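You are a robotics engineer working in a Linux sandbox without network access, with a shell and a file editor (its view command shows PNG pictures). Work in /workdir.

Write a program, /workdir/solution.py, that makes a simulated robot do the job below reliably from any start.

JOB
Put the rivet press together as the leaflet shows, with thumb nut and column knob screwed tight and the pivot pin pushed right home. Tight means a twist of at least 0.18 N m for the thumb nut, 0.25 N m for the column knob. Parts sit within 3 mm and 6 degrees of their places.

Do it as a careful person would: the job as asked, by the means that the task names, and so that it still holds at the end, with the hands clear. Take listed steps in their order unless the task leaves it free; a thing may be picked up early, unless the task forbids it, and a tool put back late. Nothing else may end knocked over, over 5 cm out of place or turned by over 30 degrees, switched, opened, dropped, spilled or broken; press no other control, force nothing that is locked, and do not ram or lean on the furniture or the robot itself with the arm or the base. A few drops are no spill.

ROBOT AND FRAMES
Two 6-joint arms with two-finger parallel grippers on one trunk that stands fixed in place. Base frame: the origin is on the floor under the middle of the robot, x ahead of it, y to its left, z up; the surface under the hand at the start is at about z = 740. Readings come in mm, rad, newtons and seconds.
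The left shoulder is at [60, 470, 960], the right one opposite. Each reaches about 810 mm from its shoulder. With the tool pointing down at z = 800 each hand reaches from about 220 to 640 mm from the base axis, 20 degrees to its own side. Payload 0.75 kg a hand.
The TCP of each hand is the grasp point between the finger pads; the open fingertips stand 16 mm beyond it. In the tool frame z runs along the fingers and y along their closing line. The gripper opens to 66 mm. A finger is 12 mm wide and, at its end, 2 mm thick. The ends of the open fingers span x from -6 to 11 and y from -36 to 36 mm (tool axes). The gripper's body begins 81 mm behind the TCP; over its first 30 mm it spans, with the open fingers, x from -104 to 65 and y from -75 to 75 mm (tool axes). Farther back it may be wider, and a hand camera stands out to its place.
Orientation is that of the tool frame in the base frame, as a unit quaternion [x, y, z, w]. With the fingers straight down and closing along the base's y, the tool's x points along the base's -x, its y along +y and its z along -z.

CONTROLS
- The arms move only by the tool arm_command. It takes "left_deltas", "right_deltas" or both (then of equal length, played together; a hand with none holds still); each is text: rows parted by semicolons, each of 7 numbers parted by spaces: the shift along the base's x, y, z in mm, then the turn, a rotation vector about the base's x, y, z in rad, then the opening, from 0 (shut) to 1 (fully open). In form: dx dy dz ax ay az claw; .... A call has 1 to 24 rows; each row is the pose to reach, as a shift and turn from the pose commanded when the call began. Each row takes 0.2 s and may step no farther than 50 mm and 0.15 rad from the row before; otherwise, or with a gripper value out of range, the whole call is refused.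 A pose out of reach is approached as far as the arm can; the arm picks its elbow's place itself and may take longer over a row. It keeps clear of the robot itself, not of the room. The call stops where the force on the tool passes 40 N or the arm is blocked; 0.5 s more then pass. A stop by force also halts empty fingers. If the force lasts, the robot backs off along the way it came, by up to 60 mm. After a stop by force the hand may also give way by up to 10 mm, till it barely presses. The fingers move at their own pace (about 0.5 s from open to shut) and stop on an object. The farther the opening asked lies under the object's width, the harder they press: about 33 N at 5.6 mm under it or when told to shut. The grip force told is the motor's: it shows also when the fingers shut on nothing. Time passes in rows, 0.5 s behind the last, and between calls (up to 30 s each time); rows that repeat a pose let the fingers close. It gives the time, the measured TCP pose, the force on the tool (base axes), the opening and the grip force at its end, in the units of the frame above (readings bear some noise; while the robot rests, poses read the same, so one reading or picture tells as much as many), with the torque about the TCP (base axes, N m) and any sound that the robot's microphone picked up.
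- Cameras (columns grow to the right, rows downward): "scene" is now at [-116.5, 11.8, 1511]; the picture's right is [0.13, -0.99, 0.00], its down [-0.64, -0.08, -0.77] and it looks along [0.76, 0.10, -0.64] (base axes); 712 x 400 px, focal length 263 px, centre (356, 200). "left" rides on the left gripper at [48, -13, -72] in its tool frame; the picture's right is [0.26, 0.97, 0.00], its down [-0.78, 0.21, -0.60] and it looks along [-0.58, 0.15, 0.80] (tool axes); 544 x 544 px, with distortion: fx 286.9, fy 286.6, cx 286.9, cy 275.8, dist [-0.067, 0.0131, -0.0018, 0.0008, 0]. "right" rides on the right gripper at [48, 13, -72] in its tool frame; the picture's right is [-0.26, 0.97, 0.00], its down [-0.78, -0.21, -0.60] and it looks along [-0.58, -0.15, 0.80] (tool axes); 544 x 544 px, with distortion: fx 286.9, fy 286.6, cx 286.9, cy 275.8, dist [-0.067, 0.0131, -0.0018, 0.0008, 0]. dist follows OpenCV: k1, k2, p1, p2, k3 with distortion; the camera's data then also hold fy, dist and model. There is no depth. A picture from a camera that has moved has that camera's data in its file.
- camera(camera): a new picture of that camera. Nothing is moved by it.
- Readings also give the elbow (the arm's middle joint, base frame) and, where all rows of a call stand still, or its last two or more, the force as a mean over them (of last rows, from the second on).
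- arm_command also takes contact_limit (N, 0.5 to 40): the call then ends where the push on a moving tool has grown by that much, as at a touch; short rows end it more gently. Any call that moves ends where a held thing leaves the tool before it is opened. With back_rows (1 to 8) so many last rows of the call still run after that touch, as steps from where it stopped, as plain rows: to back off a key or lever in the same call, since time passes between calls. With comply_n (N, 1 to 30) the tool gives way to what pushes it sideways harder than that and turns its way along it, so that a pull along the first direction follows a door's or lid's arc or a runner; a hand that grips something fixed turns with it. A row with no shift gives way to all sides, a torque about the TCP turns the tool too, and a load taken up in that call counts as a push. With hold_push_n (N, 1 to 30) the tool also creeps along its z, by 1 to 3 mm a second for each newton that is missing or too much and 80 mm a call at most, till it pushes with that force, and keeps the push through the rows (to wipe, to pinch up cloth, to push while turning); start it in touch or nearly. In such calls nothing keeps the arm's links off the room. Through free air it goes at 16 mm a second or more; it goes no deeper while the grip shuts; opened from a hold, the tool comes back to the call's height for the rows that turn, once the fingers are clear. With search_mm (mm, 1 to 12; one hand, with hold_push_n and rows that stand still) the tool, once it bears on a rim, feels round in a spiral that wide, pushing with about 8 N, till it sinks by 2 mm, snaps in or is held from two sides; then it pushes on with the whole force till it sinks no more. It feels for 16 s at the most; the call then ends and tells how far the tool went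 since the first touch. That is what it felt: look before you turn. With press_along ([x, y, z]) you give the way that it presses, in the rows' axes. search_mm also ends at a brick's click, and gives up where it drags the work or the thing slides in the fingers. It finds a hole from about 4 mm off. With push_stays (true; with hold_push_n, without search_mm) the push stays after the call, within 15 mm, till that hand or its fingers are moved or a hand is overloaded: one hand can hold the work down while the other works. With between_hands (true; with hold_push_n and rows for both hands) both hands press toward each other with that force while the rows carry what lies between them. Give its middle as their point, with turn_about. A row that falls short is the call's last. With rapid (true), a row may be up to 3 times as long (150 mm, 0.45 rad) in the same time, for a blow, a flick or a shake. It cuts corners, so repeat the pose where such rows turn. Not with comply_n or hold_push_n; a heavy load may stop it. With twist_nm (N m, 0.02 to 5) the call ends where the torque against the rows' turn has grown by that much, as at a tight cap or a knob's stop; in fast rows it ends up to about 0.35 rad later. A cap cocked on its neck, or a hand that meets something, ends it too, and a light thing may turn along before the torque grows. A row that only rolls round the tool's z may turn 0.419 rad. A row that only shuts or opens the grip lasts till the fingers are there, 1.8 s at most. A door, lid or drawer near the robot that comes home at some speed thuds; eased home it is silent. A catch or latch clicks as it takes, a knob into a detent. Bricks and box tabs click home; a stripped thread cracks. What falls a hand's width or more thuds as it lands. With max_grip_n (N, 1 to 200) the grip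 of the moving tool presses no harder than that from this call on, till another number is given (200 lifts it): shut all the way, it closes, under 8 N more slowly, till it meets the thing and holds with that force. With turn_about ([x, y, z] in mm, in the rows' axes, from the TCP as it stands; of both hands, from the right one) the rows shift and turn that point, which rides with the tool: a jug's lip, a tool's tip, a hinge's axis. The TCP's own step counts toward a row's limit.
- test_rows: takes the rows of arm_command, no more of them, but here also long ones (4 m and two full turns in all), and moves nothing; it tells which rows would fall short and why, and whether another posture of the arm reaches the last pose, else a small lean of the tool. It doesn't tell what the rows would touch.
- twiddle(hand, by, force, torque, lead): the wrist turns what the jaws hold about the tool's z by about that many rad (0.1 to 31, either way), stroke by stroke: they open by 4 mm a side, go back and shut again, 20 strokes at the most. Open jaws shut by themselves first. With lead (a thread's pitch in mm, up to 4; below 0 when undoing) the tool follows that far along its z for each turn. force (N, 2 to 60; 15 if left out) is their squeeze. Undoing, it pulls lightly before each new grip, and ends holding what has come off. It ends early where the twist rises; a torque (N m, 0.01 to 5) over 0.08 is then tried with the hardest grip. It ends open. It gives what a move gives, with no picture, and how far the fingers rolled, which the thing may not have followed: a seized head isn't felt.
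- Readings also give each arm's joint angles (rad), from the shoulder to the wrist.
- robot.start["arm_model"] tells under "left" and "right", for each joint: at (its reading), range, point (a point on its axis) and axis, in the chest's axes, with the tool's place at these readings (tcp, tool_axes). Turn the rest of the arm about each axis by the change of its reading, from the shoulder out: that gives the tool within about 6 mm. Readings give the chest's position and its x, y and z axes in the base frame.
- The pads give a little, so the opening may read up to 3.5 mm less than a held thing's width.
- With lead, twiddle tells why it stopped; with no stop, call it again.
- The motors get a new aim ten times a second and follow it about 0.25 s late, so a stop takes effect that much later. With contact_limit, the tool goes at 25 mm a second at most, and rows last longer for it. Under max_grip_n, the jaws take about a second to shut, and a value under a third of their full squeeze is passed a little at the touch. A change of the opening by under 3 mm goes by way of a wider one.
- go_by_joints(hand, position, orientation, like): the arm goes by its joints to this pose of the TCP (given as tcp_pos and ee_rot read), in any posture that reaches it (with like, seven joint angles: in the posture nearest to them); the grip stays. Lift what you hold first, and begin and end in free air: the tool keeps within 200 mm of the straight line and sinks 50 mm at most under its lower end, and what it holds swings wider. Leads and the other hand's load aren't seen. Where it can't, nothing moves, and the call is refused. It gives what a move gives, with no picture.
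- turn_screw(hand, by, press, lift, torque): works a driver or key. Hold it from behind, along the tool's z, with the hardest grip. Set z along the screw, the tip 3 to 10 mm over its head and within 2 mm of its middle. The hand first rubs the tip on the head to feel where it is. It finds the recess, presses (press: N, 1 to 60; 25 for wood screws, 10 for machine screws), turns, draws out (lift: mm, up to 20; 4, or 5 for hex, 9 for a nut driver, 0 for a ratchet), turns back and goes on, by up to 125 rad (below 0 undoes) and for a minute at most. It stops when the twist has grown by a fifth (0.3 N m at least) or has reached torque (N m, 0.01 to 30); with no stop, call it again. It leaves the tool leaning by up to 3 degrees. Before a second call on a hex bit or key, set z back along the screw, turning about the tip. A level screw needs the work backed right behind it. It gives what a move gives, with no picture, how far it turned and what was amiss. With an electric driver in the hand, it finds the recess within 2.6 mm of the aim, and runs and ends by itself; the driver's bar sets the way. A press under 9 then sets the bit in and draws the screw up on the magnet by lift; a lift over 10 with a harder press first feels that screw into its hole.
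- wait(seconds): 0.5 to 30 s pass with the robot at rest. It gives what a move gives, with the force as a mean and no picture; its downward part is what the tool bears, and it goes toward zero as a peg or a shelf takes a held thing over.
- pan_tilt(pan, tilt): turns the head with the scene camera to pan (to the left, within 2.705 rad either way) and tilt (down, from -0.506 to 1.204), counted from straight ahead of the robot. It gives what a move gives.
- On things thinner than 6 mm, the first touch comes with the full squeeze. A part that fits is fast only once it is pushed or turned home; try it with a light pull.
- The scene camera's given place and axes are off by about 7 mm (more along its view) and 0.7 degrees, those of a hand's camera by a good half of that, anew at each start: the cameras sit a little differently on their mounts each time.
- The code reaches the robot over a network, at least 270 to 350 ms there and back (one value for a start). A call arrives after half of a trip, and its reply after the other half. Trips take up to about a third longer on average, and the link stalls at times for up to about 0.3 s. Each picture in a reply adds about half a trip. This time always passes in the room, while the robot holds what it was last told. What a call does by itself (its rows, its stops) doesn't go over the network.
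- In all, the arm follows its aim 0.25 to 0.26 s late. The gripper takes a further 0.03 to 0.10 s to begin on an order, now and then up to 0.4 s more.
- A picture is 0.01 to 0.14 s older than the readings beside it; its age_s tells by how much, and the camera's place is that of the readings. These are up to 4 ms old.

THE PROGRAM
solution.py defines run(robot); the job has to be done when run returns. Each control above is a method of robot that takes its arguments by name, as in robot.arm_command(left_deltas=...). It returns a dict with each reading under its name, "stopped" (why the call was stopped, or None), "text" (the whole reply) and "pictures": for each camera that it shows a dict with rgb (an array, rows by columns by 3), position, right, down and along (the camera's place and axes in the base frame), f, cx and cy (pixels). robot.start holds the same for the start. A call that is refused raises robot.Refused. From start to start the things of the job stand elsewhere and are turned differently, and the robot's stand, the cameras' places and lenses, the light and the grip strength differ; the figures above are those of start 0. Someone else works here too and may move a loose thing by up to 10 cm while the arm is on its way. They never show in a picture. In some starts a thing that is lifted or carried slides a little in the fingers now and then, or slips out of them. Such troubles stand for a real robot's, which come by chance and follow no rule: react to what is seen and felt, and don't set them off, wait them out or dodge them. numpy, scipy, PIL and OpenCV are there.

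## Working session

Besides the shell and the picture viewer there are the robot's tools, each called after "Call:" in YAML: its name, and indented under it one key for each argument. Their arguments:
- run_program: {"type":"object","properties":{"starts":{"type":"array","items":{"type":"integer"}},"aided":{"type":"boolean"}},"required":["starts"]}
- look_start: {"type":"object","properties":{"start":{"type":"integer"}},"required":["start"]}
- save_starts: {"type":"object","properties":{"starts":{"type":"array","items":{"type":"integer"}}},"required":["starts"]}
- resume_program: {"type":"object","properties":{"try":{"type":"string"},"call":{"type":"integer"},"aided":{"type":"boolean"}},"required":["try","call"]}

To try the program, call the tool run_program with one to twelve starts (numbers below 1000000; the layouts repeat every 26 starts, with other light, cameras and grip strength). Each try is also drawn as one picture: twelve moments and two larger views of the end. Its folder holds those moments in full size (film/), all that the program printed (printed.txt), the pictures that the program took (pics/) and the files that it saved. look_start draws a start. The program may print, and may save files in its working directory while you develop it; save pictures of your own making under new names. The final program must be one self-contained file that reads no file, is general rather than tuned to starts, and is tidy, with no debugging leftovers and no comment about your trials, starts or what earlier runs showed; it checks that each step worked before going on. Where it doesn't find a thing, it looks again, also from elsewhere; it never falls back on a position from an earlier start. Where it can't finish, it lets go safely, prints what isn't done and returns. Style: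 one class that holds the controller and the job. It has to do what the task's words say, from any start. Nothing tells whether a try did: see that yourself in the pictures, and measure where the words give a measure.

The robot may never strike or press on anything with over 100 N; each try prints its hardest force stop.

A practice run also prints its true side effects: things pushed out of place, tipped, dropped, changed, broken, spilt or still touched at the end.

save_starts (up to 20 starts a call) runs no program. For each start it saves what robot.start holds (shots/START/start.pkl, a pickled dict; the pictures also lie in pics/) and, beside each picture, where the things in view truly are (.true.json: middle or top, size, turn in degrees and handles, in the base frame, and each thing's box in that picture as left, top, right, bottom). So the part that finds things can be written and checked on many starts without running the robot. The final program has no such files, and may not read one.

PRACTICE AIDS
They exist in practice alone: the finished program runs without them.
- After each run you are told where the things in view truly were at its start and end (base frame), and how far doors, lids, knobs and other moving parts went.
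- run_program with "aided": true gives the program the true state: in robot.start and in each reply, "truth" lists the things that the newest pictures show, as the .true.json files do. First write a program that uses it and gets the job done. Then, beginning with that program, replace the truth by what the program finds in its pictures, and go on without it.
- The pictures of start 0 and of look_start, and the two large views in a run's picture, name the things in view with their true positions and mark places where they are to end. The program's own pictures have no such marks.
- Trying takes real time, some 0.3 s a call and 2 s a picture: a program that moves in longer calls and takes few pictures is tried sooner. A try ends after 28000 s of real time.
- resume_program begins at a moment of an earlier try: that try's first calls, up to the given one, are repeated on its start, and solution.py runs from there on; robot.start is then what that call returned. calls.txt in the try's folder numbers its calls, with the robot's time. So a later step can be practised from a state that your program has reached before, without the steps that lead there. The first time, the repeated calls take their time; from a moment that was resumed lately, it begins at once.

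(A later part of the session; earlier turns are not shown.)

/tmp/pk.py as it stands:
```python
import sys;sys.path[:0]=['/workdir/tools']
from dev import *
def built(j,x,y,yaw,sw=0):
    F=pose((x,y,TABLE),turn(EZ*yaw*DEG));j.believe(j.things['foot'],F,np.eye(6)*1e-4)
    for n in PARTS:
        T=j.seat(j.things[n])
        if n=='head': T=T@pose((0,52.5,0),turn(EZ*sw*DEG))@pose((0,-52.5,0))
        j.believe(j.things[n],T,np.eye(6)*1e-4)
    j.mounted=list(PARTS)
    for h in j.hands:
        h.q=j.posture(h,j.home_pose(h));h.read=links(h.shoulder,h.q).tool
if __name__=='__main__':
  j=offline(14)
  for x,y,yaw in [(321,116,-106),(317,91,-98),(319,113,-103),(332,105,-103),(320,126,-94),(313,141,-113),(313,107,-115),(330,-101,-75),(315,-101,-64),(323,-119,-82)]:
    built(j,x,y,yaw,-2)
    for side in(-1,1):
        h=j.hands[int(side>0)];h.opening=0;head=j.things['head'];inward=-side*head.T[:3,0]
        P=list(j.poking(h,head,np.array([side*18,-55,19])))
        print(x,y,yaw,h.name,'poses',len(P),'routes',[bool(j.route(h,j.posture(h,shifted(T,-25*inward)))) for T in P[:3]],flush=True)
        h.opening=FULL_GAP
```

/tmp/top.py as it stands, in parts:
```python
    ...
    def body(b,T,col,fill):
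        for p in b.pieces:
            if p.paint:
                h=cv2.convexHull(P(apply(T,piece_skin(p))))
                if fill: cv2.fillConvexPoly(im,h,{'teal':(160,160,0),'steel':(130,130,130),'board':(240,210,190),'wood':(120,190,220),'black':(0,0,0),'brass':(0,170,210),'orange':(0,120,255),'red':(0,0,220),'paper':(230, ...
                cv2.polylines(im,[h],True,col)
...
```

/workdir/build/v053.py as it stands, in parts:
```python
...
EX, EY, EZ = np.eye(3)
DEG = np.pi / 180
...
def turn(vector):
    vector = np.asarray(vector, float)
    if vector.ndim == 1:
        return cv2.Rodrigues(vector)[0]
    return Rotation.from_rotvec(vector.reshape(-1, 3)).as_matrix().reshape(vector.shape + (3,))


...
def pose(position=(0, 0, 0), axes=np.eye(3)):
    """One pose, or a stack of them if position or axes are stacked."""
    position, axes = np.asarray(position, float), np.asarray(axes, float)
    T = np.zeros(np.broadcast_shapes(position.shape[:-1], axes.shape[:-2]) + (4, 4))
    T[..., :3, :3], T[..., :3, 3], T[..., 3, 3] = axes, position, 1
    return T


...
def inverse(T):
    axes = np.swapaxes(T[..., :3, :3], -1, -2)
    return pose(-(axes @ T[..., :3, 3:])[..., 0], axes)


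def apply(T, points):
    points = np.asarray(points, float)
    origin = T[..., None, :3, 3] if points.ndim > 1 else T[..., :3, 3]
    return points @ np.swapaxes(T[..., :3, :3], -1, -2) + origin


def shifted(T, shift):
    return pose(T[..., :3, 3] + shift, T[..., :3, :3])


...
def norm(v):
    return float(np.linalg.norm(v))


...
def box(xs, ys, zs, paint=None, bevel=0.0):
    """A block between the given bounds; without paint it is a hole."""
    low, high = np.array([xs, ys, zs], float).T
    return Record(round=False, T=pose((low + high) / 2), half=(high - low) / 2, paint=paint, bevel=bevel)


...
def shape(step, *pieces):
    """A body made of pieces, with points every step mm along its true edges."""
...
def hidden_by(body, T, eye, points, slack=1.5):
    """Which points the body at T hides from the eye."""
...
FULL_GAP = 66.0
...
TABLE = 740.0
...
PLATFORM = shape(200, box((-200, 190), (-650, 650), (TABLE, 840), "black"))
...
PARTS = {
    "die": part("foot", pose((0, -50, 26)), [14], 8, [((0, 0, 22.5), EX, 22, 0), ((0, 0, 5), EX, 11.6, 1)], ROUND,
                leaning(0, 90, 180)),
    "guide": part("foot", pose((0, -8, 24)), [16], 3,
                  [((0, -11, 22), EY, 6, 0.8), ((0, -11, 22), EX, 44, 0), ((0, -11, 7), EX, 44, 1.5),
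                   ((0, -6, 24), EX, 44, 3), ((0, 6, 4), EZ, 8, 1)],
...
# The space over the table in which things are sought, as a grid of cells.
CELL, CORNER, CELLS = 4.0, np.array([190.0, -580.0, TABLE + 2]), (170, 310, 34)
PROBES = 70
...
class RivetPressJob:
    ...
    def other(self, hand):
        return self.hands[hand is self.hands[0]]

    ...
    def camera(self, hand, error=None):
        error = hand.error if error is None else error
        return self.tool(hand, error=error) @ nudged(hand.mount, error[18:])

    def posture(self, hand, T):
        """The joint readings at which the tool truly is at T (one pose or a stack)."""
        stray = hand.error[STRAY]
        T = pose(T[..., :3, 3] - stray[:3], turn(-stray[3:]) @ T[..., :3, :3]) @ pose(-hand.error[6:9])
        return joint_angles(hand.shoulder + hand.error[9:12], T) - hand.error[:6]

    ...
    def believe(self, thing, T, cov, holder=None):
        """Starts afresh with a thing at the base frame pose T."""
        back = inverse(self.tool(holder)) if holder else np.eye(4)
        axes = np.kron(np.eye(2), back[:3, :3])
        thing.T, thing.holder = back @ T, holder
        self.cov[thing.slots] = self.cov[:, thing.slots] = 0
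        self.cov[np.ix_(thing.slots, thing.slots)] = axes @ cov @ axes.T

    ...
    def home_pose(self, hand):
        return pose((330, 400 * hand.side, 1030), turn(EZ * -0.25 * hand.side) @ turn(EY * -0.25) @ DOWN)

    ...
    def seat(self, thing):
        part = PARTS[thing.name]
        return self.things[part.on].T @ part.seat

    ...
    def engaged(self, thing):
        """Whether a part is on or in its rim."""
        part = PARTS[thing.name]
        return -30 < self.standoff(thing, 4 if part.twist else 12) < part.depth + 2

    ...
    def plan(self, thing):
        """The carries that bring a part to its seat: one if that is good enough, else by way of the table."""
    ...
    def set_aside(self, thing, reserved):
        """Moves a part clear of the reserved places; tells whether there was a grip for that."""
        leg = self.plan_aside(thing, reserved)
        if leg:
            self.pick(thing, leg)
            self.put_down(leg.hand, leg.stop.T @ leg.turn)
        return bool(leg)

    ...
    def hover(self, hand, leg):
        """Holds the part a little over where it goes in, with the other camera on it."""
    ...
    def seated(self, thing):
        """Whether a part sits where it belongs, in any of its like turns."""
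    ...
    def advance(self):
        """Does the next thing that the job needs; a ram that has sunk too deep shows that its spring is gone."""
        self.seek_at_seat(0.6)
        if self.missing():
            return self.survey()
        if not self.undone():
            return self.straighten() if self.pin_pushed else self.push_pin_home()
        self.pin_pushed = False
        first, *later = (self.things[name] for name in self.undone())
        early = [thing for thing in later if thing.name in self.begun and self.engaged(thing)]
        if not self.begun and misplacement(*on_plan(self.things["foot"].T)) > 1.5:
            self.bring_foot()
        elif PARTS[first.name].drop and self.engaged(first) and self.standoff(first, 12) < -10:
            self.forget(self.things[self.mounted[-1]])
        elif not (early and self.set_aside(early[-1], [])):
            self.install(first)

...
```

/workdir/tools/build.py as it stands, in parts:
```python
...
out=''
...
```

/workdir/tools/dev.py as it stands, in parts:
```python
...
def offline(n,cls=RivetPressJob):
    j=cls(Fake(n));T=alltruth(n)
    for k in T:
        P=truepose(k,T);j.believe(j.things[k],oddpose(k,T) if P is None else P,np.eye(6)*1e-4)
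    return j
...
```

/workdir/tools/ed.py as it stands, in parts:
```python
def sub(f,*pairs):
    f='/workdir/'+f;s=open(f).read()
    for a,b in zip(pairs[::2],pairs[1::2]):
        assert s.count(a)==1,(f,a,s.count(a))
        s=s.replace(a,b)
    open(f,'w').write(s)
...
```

View /workdir/v/die172.png

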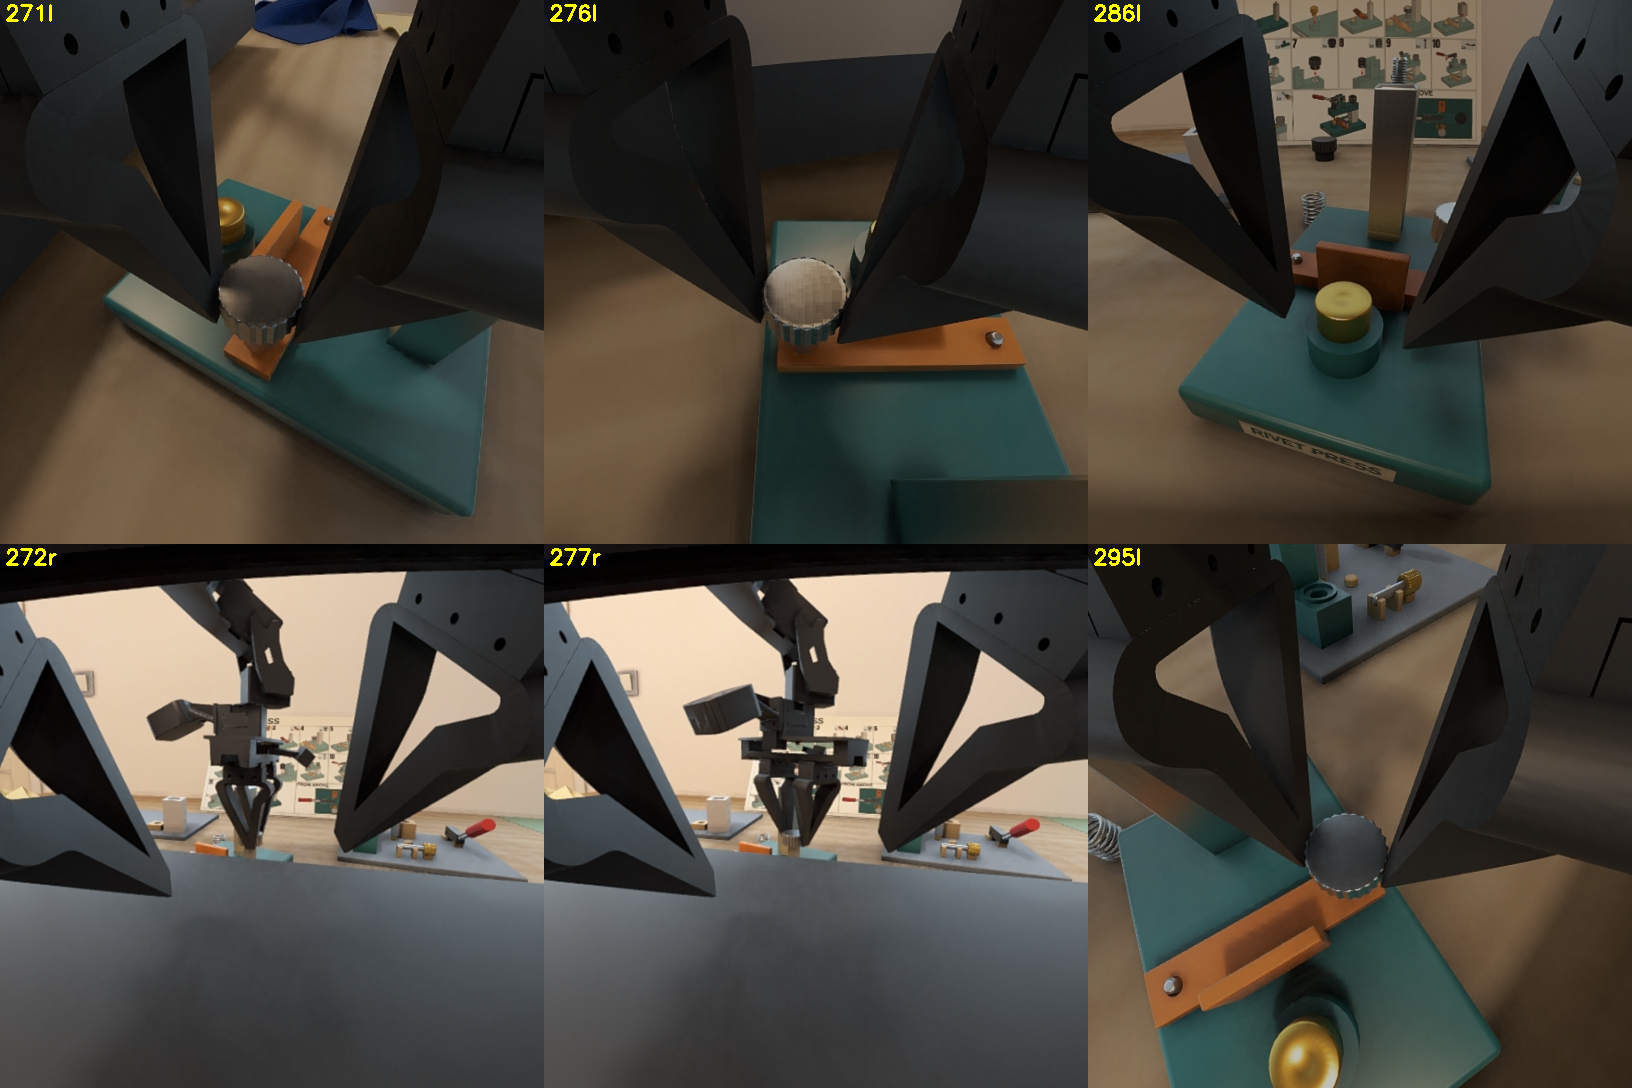

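```bash
cd /workdir; grep -n "PLATFORM\|screens\|in_the_open" solution.py; sed -n 209,244p solution.py; sed -n 289,304p solution.py; sed -n 378,414p solution.py; sed -n 640,653p solution.py; sed -n 855,897p solution.py; sed -n 1487,1559p solution.py
```

```text
302:                  clear=np.ones(rgb.shape[:2], bool), maps={}, screens=[])
392:def in_the_open(eye, points, others, screens):
393:    """Which points no (body, pose) of others and no (solid, pose) of screens hides from the eye."""
398:    for screen, T in screens:
411:    keep[keep] = in_the_open(eye, world[keep], others, view.screens)
647:PLATFORM = shape(200, box((-200, 190), (-650, 650), (TABLE, 840), "black"))
979:        shown[shown] = in_the_open(view.T[:3, 3], points[shown], others, view.screens)
1138:            view.screens = hand_solids(self.tool(mate), mate.gap)
1329:        return Record(bodies=self.standing(hand.load, *without) + seats + [(PLATFORM, pose())],
1441:    def viewpoints(self, hand, points, cost, obstacles, others, screens=()):
1453:                    shown[i // 5] = in_the_open((poses[i] @ hand.mount)[:3, 3], points, others, screens).mean()
1655:        obstacles = Record(bodies=self.standing(thing) + [(PLATFORM, pose())], arms=[])
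2206:        plans["platform"] = floor_plan(PLATFORM, pose())
2246:        obstacles = Record(bodies=self.standing(foot) + [(PLATFORM, pose())], arms=[])
def solid(corners):
    """A convex solid: its corners and the planes of its faces."""
    hull = ConvexHull(corners)
    return Record(corners=hull.points[hull.vertices], faces=hull.points[hull.simplices],
                  planes=np.unique(hull.equations.round(4), axis=0))


def solid_distance(body, points):
    return (points @ body.planes[:, :3].T + body.planes[:, 3]).max(1)


def behind_solid(body, eye, points, margin):
    """Which points a convex solid, grown by the margin, hides from the eye."""
    start = body.planes[:, :3] @ eye + body.planes[:, 3] - margin
    rate = (points - eye) @ body.planes[:, :3].T
    crossing = -start / np.where(np.abs(rate) < 1e-9, 1e-9, rate)
    enter = np.where(rate < 0, crossing, 0).max(1)
    return enter < np.where(rate < 0, 1, crossing).min(1).clip(max=1)


def ray_span(piece, eye, rays):
    """Where rays from eye enter and leave a piece, in units of their length."""
    o = (eye - piece.T[:3, 3]) @ piece.T[:3, :3]
    d = rays @ piece.T[:3, :3]
    d = np.where(np.abs(d) < 1e-9, 1e-9, d)
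    a, b = (-piece.half - o) / d, (piece.half - o) / d
    near, far = np.minimum(a, b), np.maximum(a, b)
    if not piece.round:
        return near.max(1), far.min(1)
    flat = d[:, 0] ** 2 + d[:, 1] ** 2
    mid = -(d[:, :2] @ o[:2]) / flat
    square = mid ** 2 - (o[:2] @ o[:2] - piece.half[0] ** 2) / flat
    root = np.where(square > 0, np.sqrt(np.abs(square)), -1.0)
    return np.maximum(near[:, 2], mid - root), np.minimum(far[:, 2], mid + root)


def develop(picture):
    """Undistorts a picture and prepares its colours and edges for measuring."""
    K = np.array([[picture["f"], 0, picture["cx"]], [0, picture.get("fy", picture["f"]), picture["cy"]], [0, 0, 1.0]])
    rgb = np.ascontiguousarray(picture["rgb"])
    if "dist" in picture:
        maps = cv2.initUndistortRectifyMap(K, np.array(picture["dist"], float), None, K, rgb.shape[1::-1],
                                           cv2.CV_32FC1)
        rgb = cv2.remap(rgb, *maps, cv2.INTER_CUBIC, borderMode=cv2.BORDER_REPLICATE)
    smooth = cv2.GaussianBlur(rgb.astype(np.float32), (0, 0), 0.7)
    light = cv2.GaussianBlur(smooth.mean(2), (0, 0), 5.0)[..., None] + 40
    gx, gy = (cv2.Scharr(smooth, -1, *order, scale=1 / 32) / np.sqrt(light * 140) * 140 for order in ((1, 0), (0, 1)))
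    tensor = np.dstack([(gx * gx).sum(2), (gx * gy).sum(2), (gy * gy).sum(2)])
    return Record(rgb=rgb, tensor=tensor, f=np.diag(K)[:2].copy(), centre=K[:2, 2].copy(),
                  clear=np.ones(rgb.shape[:2], bool), maps={}, screens=[])


def hidden_by(body, T, eye, points, slack=1.5):
    """Which points the body at T hides from the eye."""
    rays = points - eye
    length = np.linalg.norm(rays, axis=1)
    to_body = apply(T, body.middle) - eye
    along = rays @ to_body / length
    near = (to_body @ to_body - along ** 2 < body.radius ** 2) & (along - body.radius < length)
    hidden = np.zeros(len(points), bool)
    if near.any():
        depth = first_hit(body, apply(inverse(T), eye), rays[near] @ T[:3, :3])[0]
        hidden[near] = depth < 1 - slack / length[near]
    return hidden


def in_the_open(eye, points, others, screens):
    """Which points no (body, pose) of others and no (solid, pose) of screens hides from the eye."""
    free = np.ones(len(points), bool)
    for body, T in others:
        if free.any():
            free[free] = ~hidden_by(body, T, eye, points[free])
    for screen, T in screens:
        if free.any():
            back = inverse(T)
            free[free] = ~behind_solid(screen, apply(back, eye), apply(back, points[free]), 1.5)
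    return free


def visible_edges(view, body, T, others=()):
    """The body's edge points (in its own frame) that the view shows, given other (body, pose) pairs."""
    eye = view.T[:3, 3]
    points, tangents, out, owner, rim = outline(body, apply(inverse(T), eye))
    world = apply(T, points)
    keep = in_sight(view, *project(view, world))
    keep[keep] = in_the_open(eye, world[keep], others, view.screens)
    return Record(points=points[keep], tangents=tangents[keep], out=out[keep], owner=owner[keep], rim=rim[keep],
                  weight=np.where(rim[keep], 1.0, 0.6), share=keep.mean() if len(keep) else 0.0)

    return max(map(refined, starts), key=lambda T: nearness(T, 0))


# ---------------------------------------------------------------- the press

TABLE = 740.0
BOARD = 8.8
PLATFORM = shape(200, box((-200, 190), (-650, 650), (TABLE, 840), "black"))

BODIES = {
    "foot": shape(5, box((-60, 60), (-90, 90), (2, 24), "teal", 2), box((-11, 11), (44, 66), (24, 116), "steel", 1),
                  post(0, 55, (116, 130), 7.8, "steel", 1), post(0, -50, (24, 40), 32, "teal", 0.3),
                  post(0, -50, (24, 40), 12.4), post(-42, -5, (24, 35), 6, "steel", 1),
                  post(42, -5, (24, 40), 5.8, "steel", 1)),
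def backdrop(view, standing):
    """The paint and the point that each pixel of the half-size picture would show, were nothing else there."""
    height, width = view.clear.shape
    eye, rays = view.T[:3, 3], rays_of(view, np.mgrid[:height:2, :width:2][::-1].transpose(1, 2, 0))
    depth, paint = (TABLE - eye[2]) / np.minimum(rays[..., 2], -0.01), np.zeros(rays.shape[:2], int)
    for body, T in standing:
        near = np.nonzero(np.linalg.norm(cross(unit(rays), apply(T, body.middle) - eye), axis=2) < body.radius)
        hit, owner = first_hit(body, apply(inverse(T), eye), rays[near] @ T[:3, :3])
        front = tuple(index[hit < depth[near]] for index in near)
        paint[front], depth[front] = paint_numbers(body)[owner[hit < depth[near]]], hit[hit < depth[near]]
    return paint, eye + rays * depth[..., None]


def table_tint(views):
    """The commonest tint in the middle of the table."""
    samples = []
    for view in views:
        x, y, _ = backdrop(view, [])[1].transpose(2, 0, 1)
        samples.append(tints(view)[view.clear[::2, ::2] & (x > 220) & (x < 690) & (np.abs(y) < 450)][::7])
    samples = np.vstack(samples)
    return np.median(samples[np.abs(samples - np.median(samples, 0))[:, 1:3].max(1) < 0.08], 0)


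def paint_volume(views, standing):
    """For each paint and cell, how far (-1 to 1) the pictures speak for that paint, not for the known backdrop."""
    total = np.zeros((CELLS[2], CELLS[0], CELLS[1], len(PAINTS)), np.float32)
    for view in views:
        tint = tints(view) - view.hand.table_tint.astype(np.float32)
        misfit = np.dstack([(((tint - mean) / spread) ** 2).sum(2) / 2 + np.log(spread).sum()
                            for mean, spread in np.float32(list(PAINTS.values()))]).clip(max=3)
        paint, points = backdrop(view, standing)
        evidence = np.tanh((np.take_along_axis(misfit, paint[..., None], 2) - misfit) / 4)
        evidence[..., 0] = 1
        nearness = np.minimum(380 / np.linalg.norm(points - view.T[:3, 3], axis=2), 1) ** 3
        evidence *= (nearness * view.clear[::2, ::2])[..., None]
        K = np.array([[view.f[0], 0, view.centre[0]], [0, view.f[1], view.centre[1]], [0, 0, 2]]) @ view.T[:3, :3].T
        for level, layer in enumerate(total):
            corner = CORNER + level * CELL * EZ
            warp = K @ np.c_[CELL * EY, CELL * EX, corner - view.T[:3, 3]]
            layer += cv2.warpPerspective(evidence * (points[..., 2:] < corner[2] + 2), warp, CELLS[1::-1],
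                                         flags=cv2.INTER_LINEAR | cv2.WARP_INVERSE_MAP)
    return np.ascontiguousarray((100 * total / (total[..., :1] + 0.7)).transpose(3, 0, 1, 2), np.int16)

    def offers(self, views, volume, name, places, turns, tipped):
        """Fits of a thing to the pictures at the places where its paints show, each with its merit."""
        body, others, loose = BODIES[name], self.standing(), name in PARTS
        doubt, count = (FOUND_DOUBT, 4) if loose else (LANDMARK_DOUBT, 1) if name in LANDMARKS else (FLAT_DOUBT, 4)
        probe = probes(body)
        for poses in likely_poses(volume, body, probe, rests_of(name, tipped), 7 if loose else 1, places, turns):
            T = max(poses, key=lambda T: paint_score(volume, probe, T) - 0.04 * air_under(body, T, others))
            spread = lever_arm(T[:3, 3] - apply(T, body.middle)) * doubt
            fit = fit_pose(telling_views(views, body, T, others, count), body, T, spread @ spread.T, others)
            if fit and apply(fit.T, body.point)[:, 2].min() > TABLE - (6 if loose else 60):
                paint = paint_score(volume, probe, fit.T if loose else T)
                fit.name, fit.merit = name, fit.match * min(fit.share / 0.6, 1) + paint / 4
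                yield fit

    def identify(self, views, names, rounds):
        """Finds those of the named things whose place is not known, the surest first, in ever wider searches."""
        offers = []
        for least, *breadth in rounds:
            names = [name for name in names if self.things[name].T is None]
            volume = paint_volume(views, self.standing()) if names else None
            offers += [fit for name in names for fit in self.offers(views, volume, name, *breadth)
                       if fit.merit > least - 0.1]
            for fit in sorted(offers, key=lambda fit: -fit.merit):
                thing = self.things[fit.name]
                if thing.T is None and fit.merit > least and all(
                        max(overlap(thing.body, fit.T, body, T), overlap(body, T, thing.body, fit.T)) < 0.15
                        for body, T in self.standing(self.things["die board"], self.things["ram board"])):
                    self.believe(thing, fit.T, 4 * fit.cov)

    def calibrate(self, views):
        """Works out anew, from all pictures of a survey, what the hands' readings are off by.

        Loose things that the pictures do not bear out are forgotten.
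        """
        readings = self.readings
        self.cov = np.diag(np.r_[HAND_DOUBT, HAND_DOUBT, np.ones(6 * len(BODIES))] ** 2)
        for thing in self.things.values():
            if thing.T is not None and thing.name in PARTS:
                self.believe(thing, thing.T, np.diag((FOUND_DOUBT / 2) ** 2))
            elif thing.T is not None:
                flat = pose((*thing.T[:2, 3], TABLE), aligning(thing.T[:3, 2], EZ) @ thing.T[:3, :3])
                self.believe(thing, flat, np.diag(FLAT_DOUBT ** 2))
        bias = np.zeros(len(self.cov))
        for hand in self.hands:
            hand.error[STRAY] = 0
            bias[hand.slots] = hand.error / HAND_DOUBT ** 2
        for _ in range(2):
            for view in views:
                self.note(view.readings)
                self.study(view)
            self.note(readings)
            self.correct(-self.cov @ bias)
            bias[:] = 0
        self.cov *= 2
        for name in set(self.things) - {"leaflet", *self.mounted}:
            shown = [name in view.seen for view in views if view.fits.get(name) and view.fits[name].share > 0.5]
            if sum(shown) <= 0.4 * len(shown) and (shown or name in PARTS):
                self.forget(self.things[name])

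    def sweep(self, shift):
        """Pictures of the whole table from both hands."""
        views = []
        for hand in self.hands:
            self.go_home(self.other(hand))
            for x, y, z, yaw, pitch in np.add(SURVEY, shift):
                with suppress(Setback):
                    axes = turn(EZ * hand.side * yaw * DEG) @ turn(EY * pitch * DEG) @ DOWN
                    self.travel(hand, pose((x, hand.side * y, z), axes))
                    views.append(self.snap(hand))
            self.go_home(hand)
            hand.table_tint = table_tint([view for view in views if view.hand is hand])
        return views
```

```bash
cd /workdir; python3 - <<'E'
import sys;sys.path[:0]=['/workdir/tools']
from ed import *
sub('src/b_see.py',
'''    """Which points no (body, pose) of others and no (solid, pose) of screens hides from the eye."""
    free = np.ones(len(points), bool)
''',
'''    """Which points the eye sees past the robot's platform, the others (body, pose) and the screens (solid, pose)."""
    free = np.ones(len(points), bool) if eye[0] > PLATFORM_EDGE else ~hidden_by(PLATFORM, pose(), eye, points)
''')
sub('src/d_parts.py','PLATFORM = shape(200, box((-200, 190), (-650, 650), (TABLE, 840), "black"))','PLATFORM_EDGE = 190.0\nPLATFORM = shape(200, box((-200, PLATFORM_EDGE), (-650, 650), (TABLE, 840), "black"))')
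sub('src/e_find.py','np.array([190.0, -580.0, TABLE + 2])','np.array([PLATFORM_EDGE, -580.0, TABLE + 2])')
sub('src/m_job.py',
'''        """Does the next thing that the job needs; a ram that has sunk too deep shows that its spring is gone."""
''',
'''        """Does the next thing that the job needs.

        Loose parts that are on too early come off again. A ram that has sunk too deep shows that its spring is gone.
        """
''',
'''        early = [thing for thing in later if thing.name in self.begun and self.engaged(thing)]
''',
'''        early = [t for t in later if t.name in self.begun and self.engaged(t) and not PARTS[t.name].twist]
''',
'elif not (early and self.set_aside(early[-1], [])):','elif self.seated(first) or not (early and self.set_aside(early[-1], [])):')
E
python3 tools/build.py final; python3 tools/lint.py | grep -v "unused local"; awk 'length>120' solution.py; diff build/v053.py solution.py | grep -c '^>'
cat > /tmp/wv.py <<'E'
import sys;sys.path[:0]=['/workdir/tools','/tmp']
from pk import *
import importlib.util as u
s=u.spec_from_file_location('old','/workdir/build/v053.py');old=u.module_from_spec(s);s.loader.exec_module(old)
new_open=job.in_the_open
class J(RivetPressJob):
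    def travel(s,h,T): h.q=s.posture(h,T)
    def slide(s,h,T,step=0): h.q=s.posture(h,T)
for lay,(x,y,yaw) in [(16,(322,109,-107)),(6,(317,121,-102)),(10,(317,106,-116)),(12,(330,-101,-75)),(13,(318,-103,-64))]:
    j=offline(lay,J);j.believe(j.things['foot'],pose((x,y,TABLE),turn(EZ*yaw*DEG)),np.eye(6)*1e-4)
    for n in('die','guide','thumb nut'):
        th=j.things[n]
        for h in j.hands: h.q=j.posture(h,j.home_pose(h));h.gap=FULL_GAP
        try: leg=j.plan(th)[-1]
        except Setback as e: print(lay,n,e);leg=None
        if leg:
          h=leg.hand;m=j.other(h);h.gap=leg.width;th.holder=h;th.T=inverse(leg.grip);h.load=th;out=[]
          for f in(old.in_the_open,new_open):
            job.in_the_open=f;m.q=j.posture(m,j.home_pose(m));t=time.time();j.hover(h,leg);eye=j.camera(m)[:3,3]
            pts=apply(shifted(j.seat(th),PARTS[n].depth*EZ),th.body.point)
            out.append('eye %s d %.0f hidden at rim %.2f (%.1fs)'%(eye.round(),norm(eye-pts.mean(0)),hidden_by(PLATFORM,pose(),eye,pts).mean(),time.time()-t))
          print(lay,n,h.name,*out,sep=' | ',flush=True);h.load=None
        j.believe(th,j.seat(th),np.eye(6)*1e-4);j.mounted.append(n)
E
timeout 500 python3 /tmp/wv.py; grep go_by runs/053_start139/calls.txt | tr '\n' ';'
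```

```text
2418 lines
unused {'ys', 'zs', 'solid'}
unknown attrs set() unused methods {'weak', 'sights_at', '__init__', 'worth', 'cost', 'assemble', 'refined', 'nearness'}
11
16 die no grip brings the die to its place
16 | guide | left | eye [374. -45. 815.] d 170 hidden at rim 0.00 (1.0s) | eye [374. -45. 815.] d 170 hidden at rim 0.00 (1.0s)
16 | thumb nut | left | eye [ 85.  24. 939.] d 263 hidden at rim 0.00 (8.7s) | eye [ 85.  24. 939.] d 263 hidden at rim 0.00 (8.2s)
6 | die | left | eye [372. -49. 837.] d 212 hidden at rim 0.00 (1.5s) | eye [372. -49. 837.] d 212 hidden at rim 0.00 (1.4s)
6 | guide | left | eye [384. -54. 848.] d 201 hidden at rim 0.00 (1.2s) | eye [384. -54. 848.] d 201 hidden at rim 0.00 (1.2s)
6 | thumb nut | left | eye [ -1.  81. 908.] d 322 hidden at rim 0.21 (8.4s) | eye [ 432. -142.  845.] d 261 hidden at rim 0.00 (9.1s)
10 | die | left | eye [396. -86. 888.] d 264 hidden at rim 0.00 (1.3s) | eye [396. -86. 888.] d 264 hidden at rim 0.00 (1.8s)
10 | guide | left | eye [312. -85. 848.] d 204 hidden at rim 0.00 (1.8s) | eye [312. -85. 848.] d 204 hidden at rim 0.00 (1.6s)
10 | thumb nut | left | eye [ 74. 117. 939.] d 263 hidden at rim 0.00 (6.8s) | eye [ 74. 117. 939.] d 263 hidden at rim 0.00 (7.0s)
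12 | die | left | eye [ 338. -287.  912.] d 216 hidden at rim 0.00 (2.2s) | eye [ 338. -287.  912.] d 216 hidden at rim 0.00 (1.9s)
12 | guide | left | eye [ 288. -279.  881.] d 201 hidden at rim 0.00 (1.7s) | eye [ 288. -279.  881.] d 201 hidden at rim 0.00 (2.2s)
12 | thumb nut | right | eye [223.  52. 939.] d 262 hidden at rim 0.00 (4.9s) | eye [223.  52. 939.] d 262 hidden at rim 0.00 (4.6s)
13 | die | left | eye [ 364. -282.  912.] d 216 hidden at rim 0.00 (2.1s) | eye [ 364. -282.  912.] d 216 hidden at rim 0.00 (2.0s)
13 | guide | left | eye [ 272. -312.  901.] d 237 hidden at rim 0.00 (2.3s) | eye [ 272. -312.  901.] d 237 hidden at rim 0.00 (2.2s)
13 | thumb nut | right | eye [112. -96. 939.] d 263 hidden at rim 0.00 (2.9s) | eye [112. -96. 939.] d 263 hidden at rim 0.00 (2.9s)
1 4.8 s go_by_joints;2 5.8 s go_by_joints;227 525.7 s go_by_joints;403 908.3 s go_by_joints;408 915.8 s go_by_joints;640 1413.1 s go_by_joints;703 1549.6 s go_by_joints;710 1561.2 s go_by_joints;761 1672.5 s go_by_joints;
```

View /workdir/runs/053_start139/film.png

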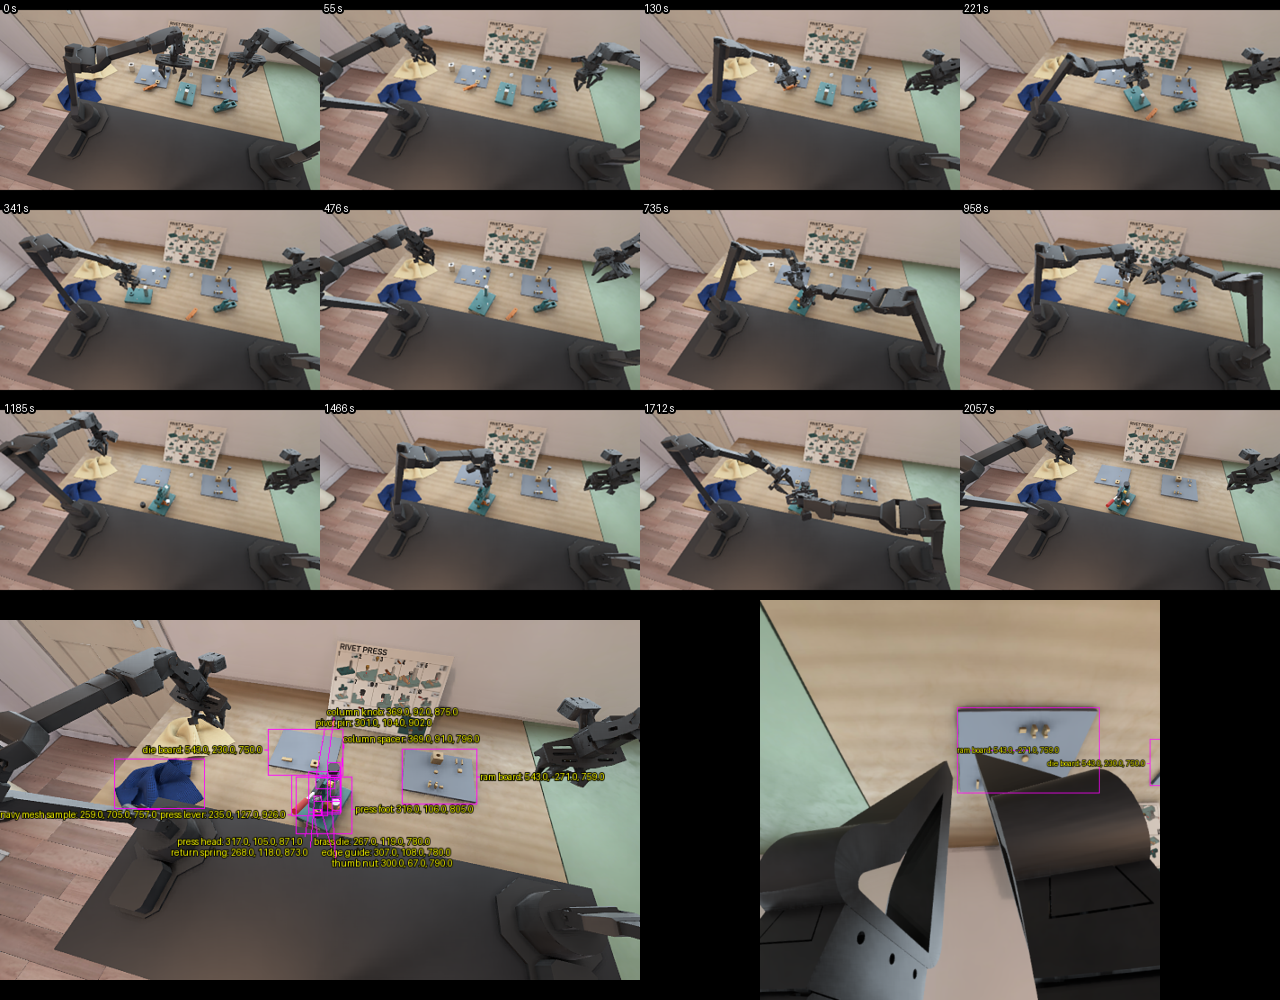

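```bash
cd /workdir; cat > tools/seq.py <<'E'
"""seq.py RUN_DIR t0 t1 [size]: sheet of the hand pictures taken between two robot times"""
import sys,glob,cv2,numpy as np,os
d,t0,t1=sys.argv[1],float(sys.argv[2]),float(sys.argv[3]);S=int(sys.argv[4]) if sys.argv[4:] else 230
ts=[float(l.split()[1]) for l in open(d+'/calls.txt') if l.split()[3]=='camera']
P=sorted((p for p in glob.glob(d+'/pics/*.png') if not os.path.basename(p).startswith('000')),key=lambda p:int(os.path.basename(p).split('_')[0]))
print(len(ts),len(P));ims=[]
for t,p in zip(ts,P):
    if t0<=t<=t1:
        im=cv2.resize(cv2.imread(p)[::-1,::-1][110:480,90:460],(S,S),interpolation=cv2.INTER_AREA);cv2.putText(im,'%.0f %s'%(t,os.path.basename(p)[:6]),(3,14),0,.5,(0,255,255),1);ims.append(im)
W=1650//S;ims=ims[:W*5];ims+=[ims[0]*0]*(-len(ims)%W)
cv2.imwrite('/workdir/v/seq.png',np.vstack([np.hstack(ims[i:i+W]) for i in range(0,len(ims),W)]))
E
python3 tools/seq.py runs/053_start139 1040 1180 200
```

```text
309 309
```

View /workdir/v/seq.png

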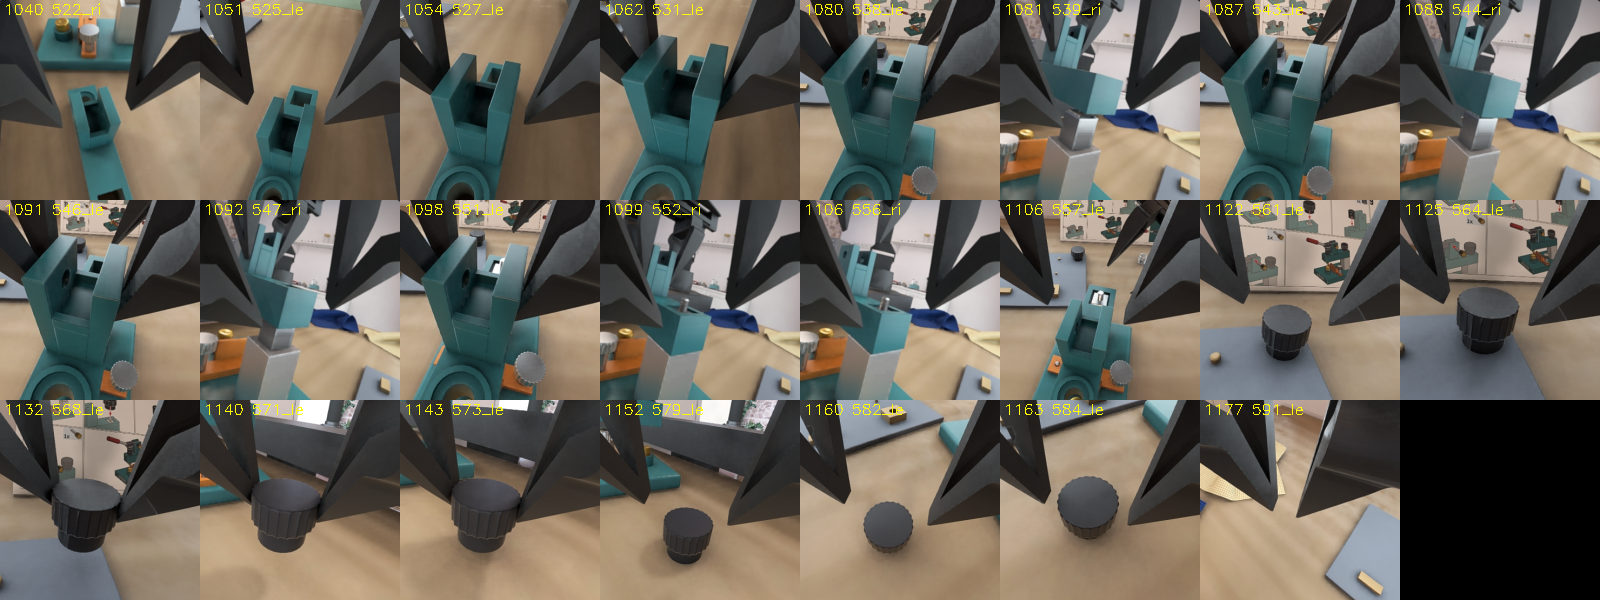

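Call:
run_program:
  starts: [137,138,151,153,156,198]

```text
start 137: the program ran to its end; ended at 1815 s after 834 calls; force stops 0; side effects: none; picture: runs/054_start137/film.png
truly, at the start (base frame, mm): press foot middle [578.0, -91.0, 805.0], turned -98.0 degrees; brass die middle [400.0, -52.0, 754.0], turned -69.0 degrees; edge guide middle [556.0, 191.0, 765.0], turned 91.0 degrees; column spacer middle [619.0, 266.0, 781.0], turned 8.0 degrees; press head middle [579.0, -206.0, 793.0], turned -94.0 degrees; return spring middle [629.0, -304.0, 762.0], turned 161.0 degrees; press ram middle [404.0, -145.0, 785.0], turned -46.0 degrees; press lever middle [537.0, -395.0, 785.0], turned -90.0 degrees; pivot pin middle [472.0, -309.0, 765.0], turned 163.0 degrees; thumb nut middle [613.0, 19.0, 758.0], turned -74.0 degrees; column knob middle [642.0, 134.0, 764.0], turned 79.0 degrees; navy mesh sample middle [259.0, 655.0, 757.0]; beige mesh sample middle [538.0, 659.0, 756.0]; ram board middle [537.0, -320.0, 759.0], turned -90.0 degrees
truly, at the end (base frame, mm): press foot middle [326.0, -114.0, 805.0], turned -77.0 degrees; brass die middle [277.0, -125.0, 780.0], turned -57.0 degrees; edge guide middle [318.0, -116.0, 780.0], turned -77.0 degrees; column spacer middle [379.0, -102.0, 796.0], turned 13.0 degrees; press head middle [327.0, -114.0, 871.0], turned -77.0 degrees; return spring middle [277.0, -126.0, 873.0], turned -1.0 degrees; press ram middle [277.0, -125.0, 853.0], turned -15.0 degrees; press lever middle [244.0, -134.0, 926.0], turned -76.0 degrees; pivot pin middle [314.0, -122.0, 902.0], turned -167.0 degrees; thumb nut middle [331.0, -156.0, 790.0], turned -117.0 degrees; column knob middle [379.0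, -101.0, 875.0], turned -133.0 degrees; ram board middle [537.0, -320.0, 759.0], turned -90.0 degrees; navy mesh sample middle [259.0, 655.0, 757.0]; die board middle [543.0, 180.0, 750.0], turned -90.0 degrees; beige mesh sample middle [538.0, 659.0, 756.0]
Setback: stopped in row 10 (right hand): the held thing left the tool; the commanded pose is now the measured one
The press is assembled.

start 138: the program ran to its end; ended at 1978 s after 944 calls; force stops 0; side effects: none; picture: runs/054_start138/film.png
truly, at the start (base frame, mm): press foot middle [580.0, -76.0, 805.0], turned -94.0 degrees; brass die middle [458.0, 339.0, 754.0], turned 145.0 degrees; edge guide middle [443.0, 228.0, 766.0], turned -141.0 degrees; column spacer middle [597.0, 359.0, 758.0], turned 63.0 degrees; press head middle [453.0, -169.0, 784.0], turned -90.0 degrees; return spring middle [445.0, -121.0, 753.0], turned 59.0 degrees; press ram middle [492.0, -249.0, 794.0], turned 130.0 degrees; press lever middle [534.0, -404.0, 785.0], turned -93.0 degrees; pivot pin middle [474.0, -314.0, 765.0], turned 156.0 degrees; thumb nut middle [510.0, 26.0, 758.0], turned 134.0 degrees; column knob middle [590.0, 27.0, 755.0], turned 89.0 degrees; ram board middle [539.0, -329.0, 759.0], turned -93.0 degrees; die board middle [543.0, 180.0, 750.0], turned -90.0 degrees
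truly, at the end (base frame, mm): press foot middle [321.0, -121.0, 805.0], turned -81.0 degrees; brass die middle [271.0, -129.0, 780.0], turned -4.0 degrees; edge guide middle [313.0, -122.0, 780.0], turned -80.0 degrees; column spacer middle [375.0, -111.0, 796.0], turned -81.0 degrees; press head middle [322.0, -120.0, 871.0], turned -81.0 degrees; return spring middle [271.0, -128.0, 873.0], turned 47.0 degrees; press ram middle [271.0, -128.0, 853.0], turned 110.0 degrees; press lever middle [238.0, -133.0, 926.0], turned -81.0 degrees; pivot pin middle [308.0, -127.0, 902.0], turned -170.0 degrees; thumb nut middle [322.0, -163.0, 790.0], turned 12.0 degrees; column knob middle [375.0, -112.0, 875.0], turned 139.0 degrees; ram board middle [538.0, -329.0, 759.0], turned -93.0 degrees; navy mesh sample middle [259.0, 655.0, 757.0]; die board middle [543.0, 180.0, 750.0], turned -90.0 degrees; beige mesh sample middle [538.0, 659.0, 756.0]
Setback: the spacer is not where it should be
The press is assembled.

start 151: the program ran to its end; ended at 1473 s after 711 calls; force stops 0; side effects: none; picture: runs/054_start151/film.png
truly, at the start (base frame, mm): press foot middle [577.0, -9.0, 805.0], turned -85.0 degrees; brass die middle [428.0, 394.0, 754.0], turned -180.0 degrees; edge guide middle [502.0, 370.0, 763.0], turned -132.0 degrees; column spacer middle [409.0, 102.0, 772.0], turned -89.0 degrees; press head middle [416.0, -118.0, 784.0], turned -84.0 degrees; return spring middle [377.0, -262.0, 753.0], turned -141.0 degrees; press ram middle [407.0, 14.0, 785.0], turned -80.0 degrees; press lever middle [535.0, -354.0, 785.0], turned -95.0 degrees; pivot pin middle [478.0, -262.0, 765.0], turned 151.0 degrees; thumb nut middle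 [531.0, 110.0, 767.0], turned 82.0 degrees; column knob middle [617.0, 233.0, 764.0], turned 143.0 degrees; die board middle [543.0, 230.0, 750.0], turned -90.0 degrees
truly, at the end (base frame, mm): press foot middle [307.0, -108.0, 805.0], turned -73.0 degrees; brass die middle [259.0, -122.0, 780.0], turned -133.0 degrees; edge guide middle [299.0, -110.0, 780.0], turned -72.0 degrees; column spacer middle [360.0, -92.0, 796.0], turned -73.0 degrees; press head middle [309.0, -107.0, 871.0], turned -73.0 degrees; return spring middle [260.0, -122.0, 873.0], turned 12.0 degrees; press ram middle [259.0, -122.0, 853.0], turned -112.0 degrees; press lever middle [227.0, -132.0, 926.0], turned -73.0 degrees; pivot pin middle [296.0, -117.0, 902.0], turned -163.0 degrees; thumb nut middle [315.0, -149.0, 790.0], turned 147.0 degrees; column knob middle [360.0, -92.0, 875.0], turned -158.0 degrees; ram board middle [541.0, -279.0, 759.0], turned -95.0 degrees; die board middle [543.0, 230.0, 750.0], turned -90.0 degrees; navy mesh sample middle [259.0, 705.0, 757.0]
The press is assembled.

start 153: the program ran to its end; ended at 1564 s after 714 calls; force stops 0; side effects: none; picture: runs/054_start153/film.png
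truly, at the start (base frame, mm): press foot middle [571.0, -13.0, 805.0], turned -96.0 degrees; brass die middle [463.0, 99.0, 754.0], turned -26.0 degrees; edge guide middle [641.0, 177.0, 765.0], turned -88.0 degrees; column spacer middle [325.0, 256.0, 772.0], turned 119.0 degrees; press head middle [757.0, -341.0, 784.0], turned -180.0 degrees; return spring middle [500.0, -395.0, 762.0], turned -174.0 degrees; press ram middle [435.0, 21.0, 785.0], turned 4.0 degrees; press lever middle [535.0, -338.0, 785.0], turned -79.0 degrees; pivot pin middle [454.0, -266.0, 765.0], turned 167.0 degrees; thumb nut middle [546.0, 140.0, 767.0], turned 43.0 degrees; column knob middle [559.0, 231.0, 764.0], turned -31.0 degrees; die board middle [545.0, 234.0, 750.0], turned -88.0 degrees; ram board middle [520.0, -265.0, 759.0], turned -79.0 degrees
truly, at the end (base frame, mm): press foot middle [321.0, -107.0, 805.0], turned -76.0 degrees; brass die middle [272.0, -119.0, 780.0], turned -18.0 degrees; edge guide middle [313.0, -109.0, 780.0], turned -76.0 degrees; column spacer middle [374.0, -94.0, 796.0], turned -76.0 degrees; press head middle [322.0, -107.0, 871.0], turned -76.0 degrees; return spring middle [272.0, -120.0, 873.0], turned 38.0 degrees; press ram middle [272.0, -119.0, 853.0], turned 5.0 degrees; press lever middle [239.0, -128.0, 926.0], turned -76.0 degrees; pivot pin middle [309.0, -116.0, 902.0], turned -166.0 degrees; thumb nut middle [326.0, -149.0, 790.0], turned 140.0 degrees; column knob middle [374.0, -94.0, 875.0], turned 146.0 degrees; ram board middle [520.0, -265.0, 759.0], turned -79.0 degrees; die board middle [544.0, 235.0, 750.0], turned -88.0 degrees; navy mesh sample middle [259.0, 705.0, 757.0]
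The press is assembled.

start 156: the program ran to its end; ended at 1573 s after 729 calls; force stops 1, the hardest at 40 N; side effects: none; picture: runs/054_start156/film.png
truly, at the start (base frame, mm): press foot middle [558.0, 47.0, 805.0], turned -87.0 degrees; brass die middle [551.0, 183.0, 763.0], turned -145.0 degrees; edge guide middle [412.0, 189.0, 755.0], turned 169.0 degrees; column spacer middle [681.0, 330.0, 758.0], turned 10.0 degrees; press head middle [443.0, -82.0, 792.0], turned -112.0 degrees; return spring middle [715.0, -203.0, 753.0], turned -27.0 degrees; press ram middle [611.0, -352.0, 785.0], turned -24.0 degrees; press lever middle [539.0, -287.0, 785.0], turned -87.0 degrees; pivot pin middle [469.0, -204.0, 765.0], turned 165.0 degrees; thumb nut middle [523.0, 348.0, 767.0], turned -97.0 degrees; column knob middle [557.0, 286.0, 764.0], turned 172.0 degrees; die board middle [543.0, 280.0, 750.0], turned -90.0 degrees; ram board middle [535.0, -212.0, 759.0], turned -87.0 degrees
truly, at the end (base frame, mm): press foot middle [318.0, 108.0, 805.0], turned -102.0 degrees; brass die middle [269.0, 119.0, 780.0], turned 179.0 degrees; edge guide middle [311.0, 109.0, 780.0], turned -102.0 degrees; column spacer middle [372.0, 97.0, 796.0], turned -102.0 degrees; press head middle [320.0, 108.0, 871.0], turned -102.0 degrees; return spring middle [269.0, 120.0, 873.0], turned -18.0 degrees; press ram middle [269.0, 119.0, 853.0], turned -78.0 degrees; press lever middle [237.0, 126.0, 926.0], turned -102.0 degrees; pivot pin middle [304.0, 106.0, 902.0], turned 167.0 degrees; thumb nut middle [305.0, 68.0, 790.0], turned -12.0 degrees; column knob middle [372.0, 97.0, 875.0], turned -88.0 degrees; die board middle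 [543.0, 280.0, 750.0], turned -90.0 degrees; ram board middle [532.0, -213.0, 759.0], turned -86.0 degrees
The press is assembled.

start 198: the program ran to its end; ended at 1975 s after 895 calls; force stops 0; side effects: none; picture: runs/054_start198/film.png
truly, at the start (base frame, mm): press foot middle [503.0, 45.0, 805.0], turned -88.0 degrees; brass die middle [344.0, 105.0, 754.0], turned -37.0 degrees; edge guide middle [379.0, 226.0, 756.0], turned 35.0 degrees; column spacer middle [500.0, 261.0, 781.0], turned -78.0 degrees; press head middle [534.0, -90.0, 793.0], turned -97.0 degrees; return spring middle [439.0, 151.0, 753.0], turned -6.0 degrees; press ram middle [549.0, -147.0, 794.0], turned 5.0 degrees; press lever middle [512.0, -249.0, 785.0], turned -97.0 degrees; pivot pin middle [459.0, -155.0, 765.0], turned 153.0 degrees; thumb nut middle [583.0, 170.0, 758.0], turned -59.0 degrees; column knob middle [647.0, 154.0, 755.0], turned 48.0 degrees; die board middle [567.0, 355.0, 750.0], turned -89.0 degrees; ram board middle [522.0, -174.0, 759.0], turned -97.0 degrees
truly, at the end (base frame, mm): press foot middle [321.0, 111.0, 805.0], turned -114.0 degrees; brass die middle [276.0, 132.0, 780.0], turned -48.0 degrees; edge guide middle [314.0, 115.0, 780.0], turned -114.0 degrees; column spacer middle [371.0, 89.0, 796.0], turned -114.0 degrees; press head middle [323.0, 110.0, 871.0], turned -114.0 degrees; return spring middle [275.0, 131.0, 873.0], turned 152.0 degrees; press ram middle [275.0, 131.0, 853.0], turned 73.0 degrees; press lever middle [245.0, 145.0, 926.0], turned -113.0 degrees; pivot pin middle [307.0, 112.0, 902.0], turned -24.0 degrees; thumb nut middle [299.0, 75.0, 790.0], turned 88.0 degrees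; column knob middle [371.0, 89.0, 875.0], turned 2.0 degrees; die board middle [567.0, 355.0, 750.0], turned -89.0 degrees; ram board middle [521.0, -174.0, 759.0], turned -97.0 degrees
Setback: stopped in row 9 (left hand): the held thing left the tool; the commanded pose is now the measured one
Setback: stopped in row 18 (left hand): the held thing left the tool; the commanded pose is now the measured one
The press is assembled.
```

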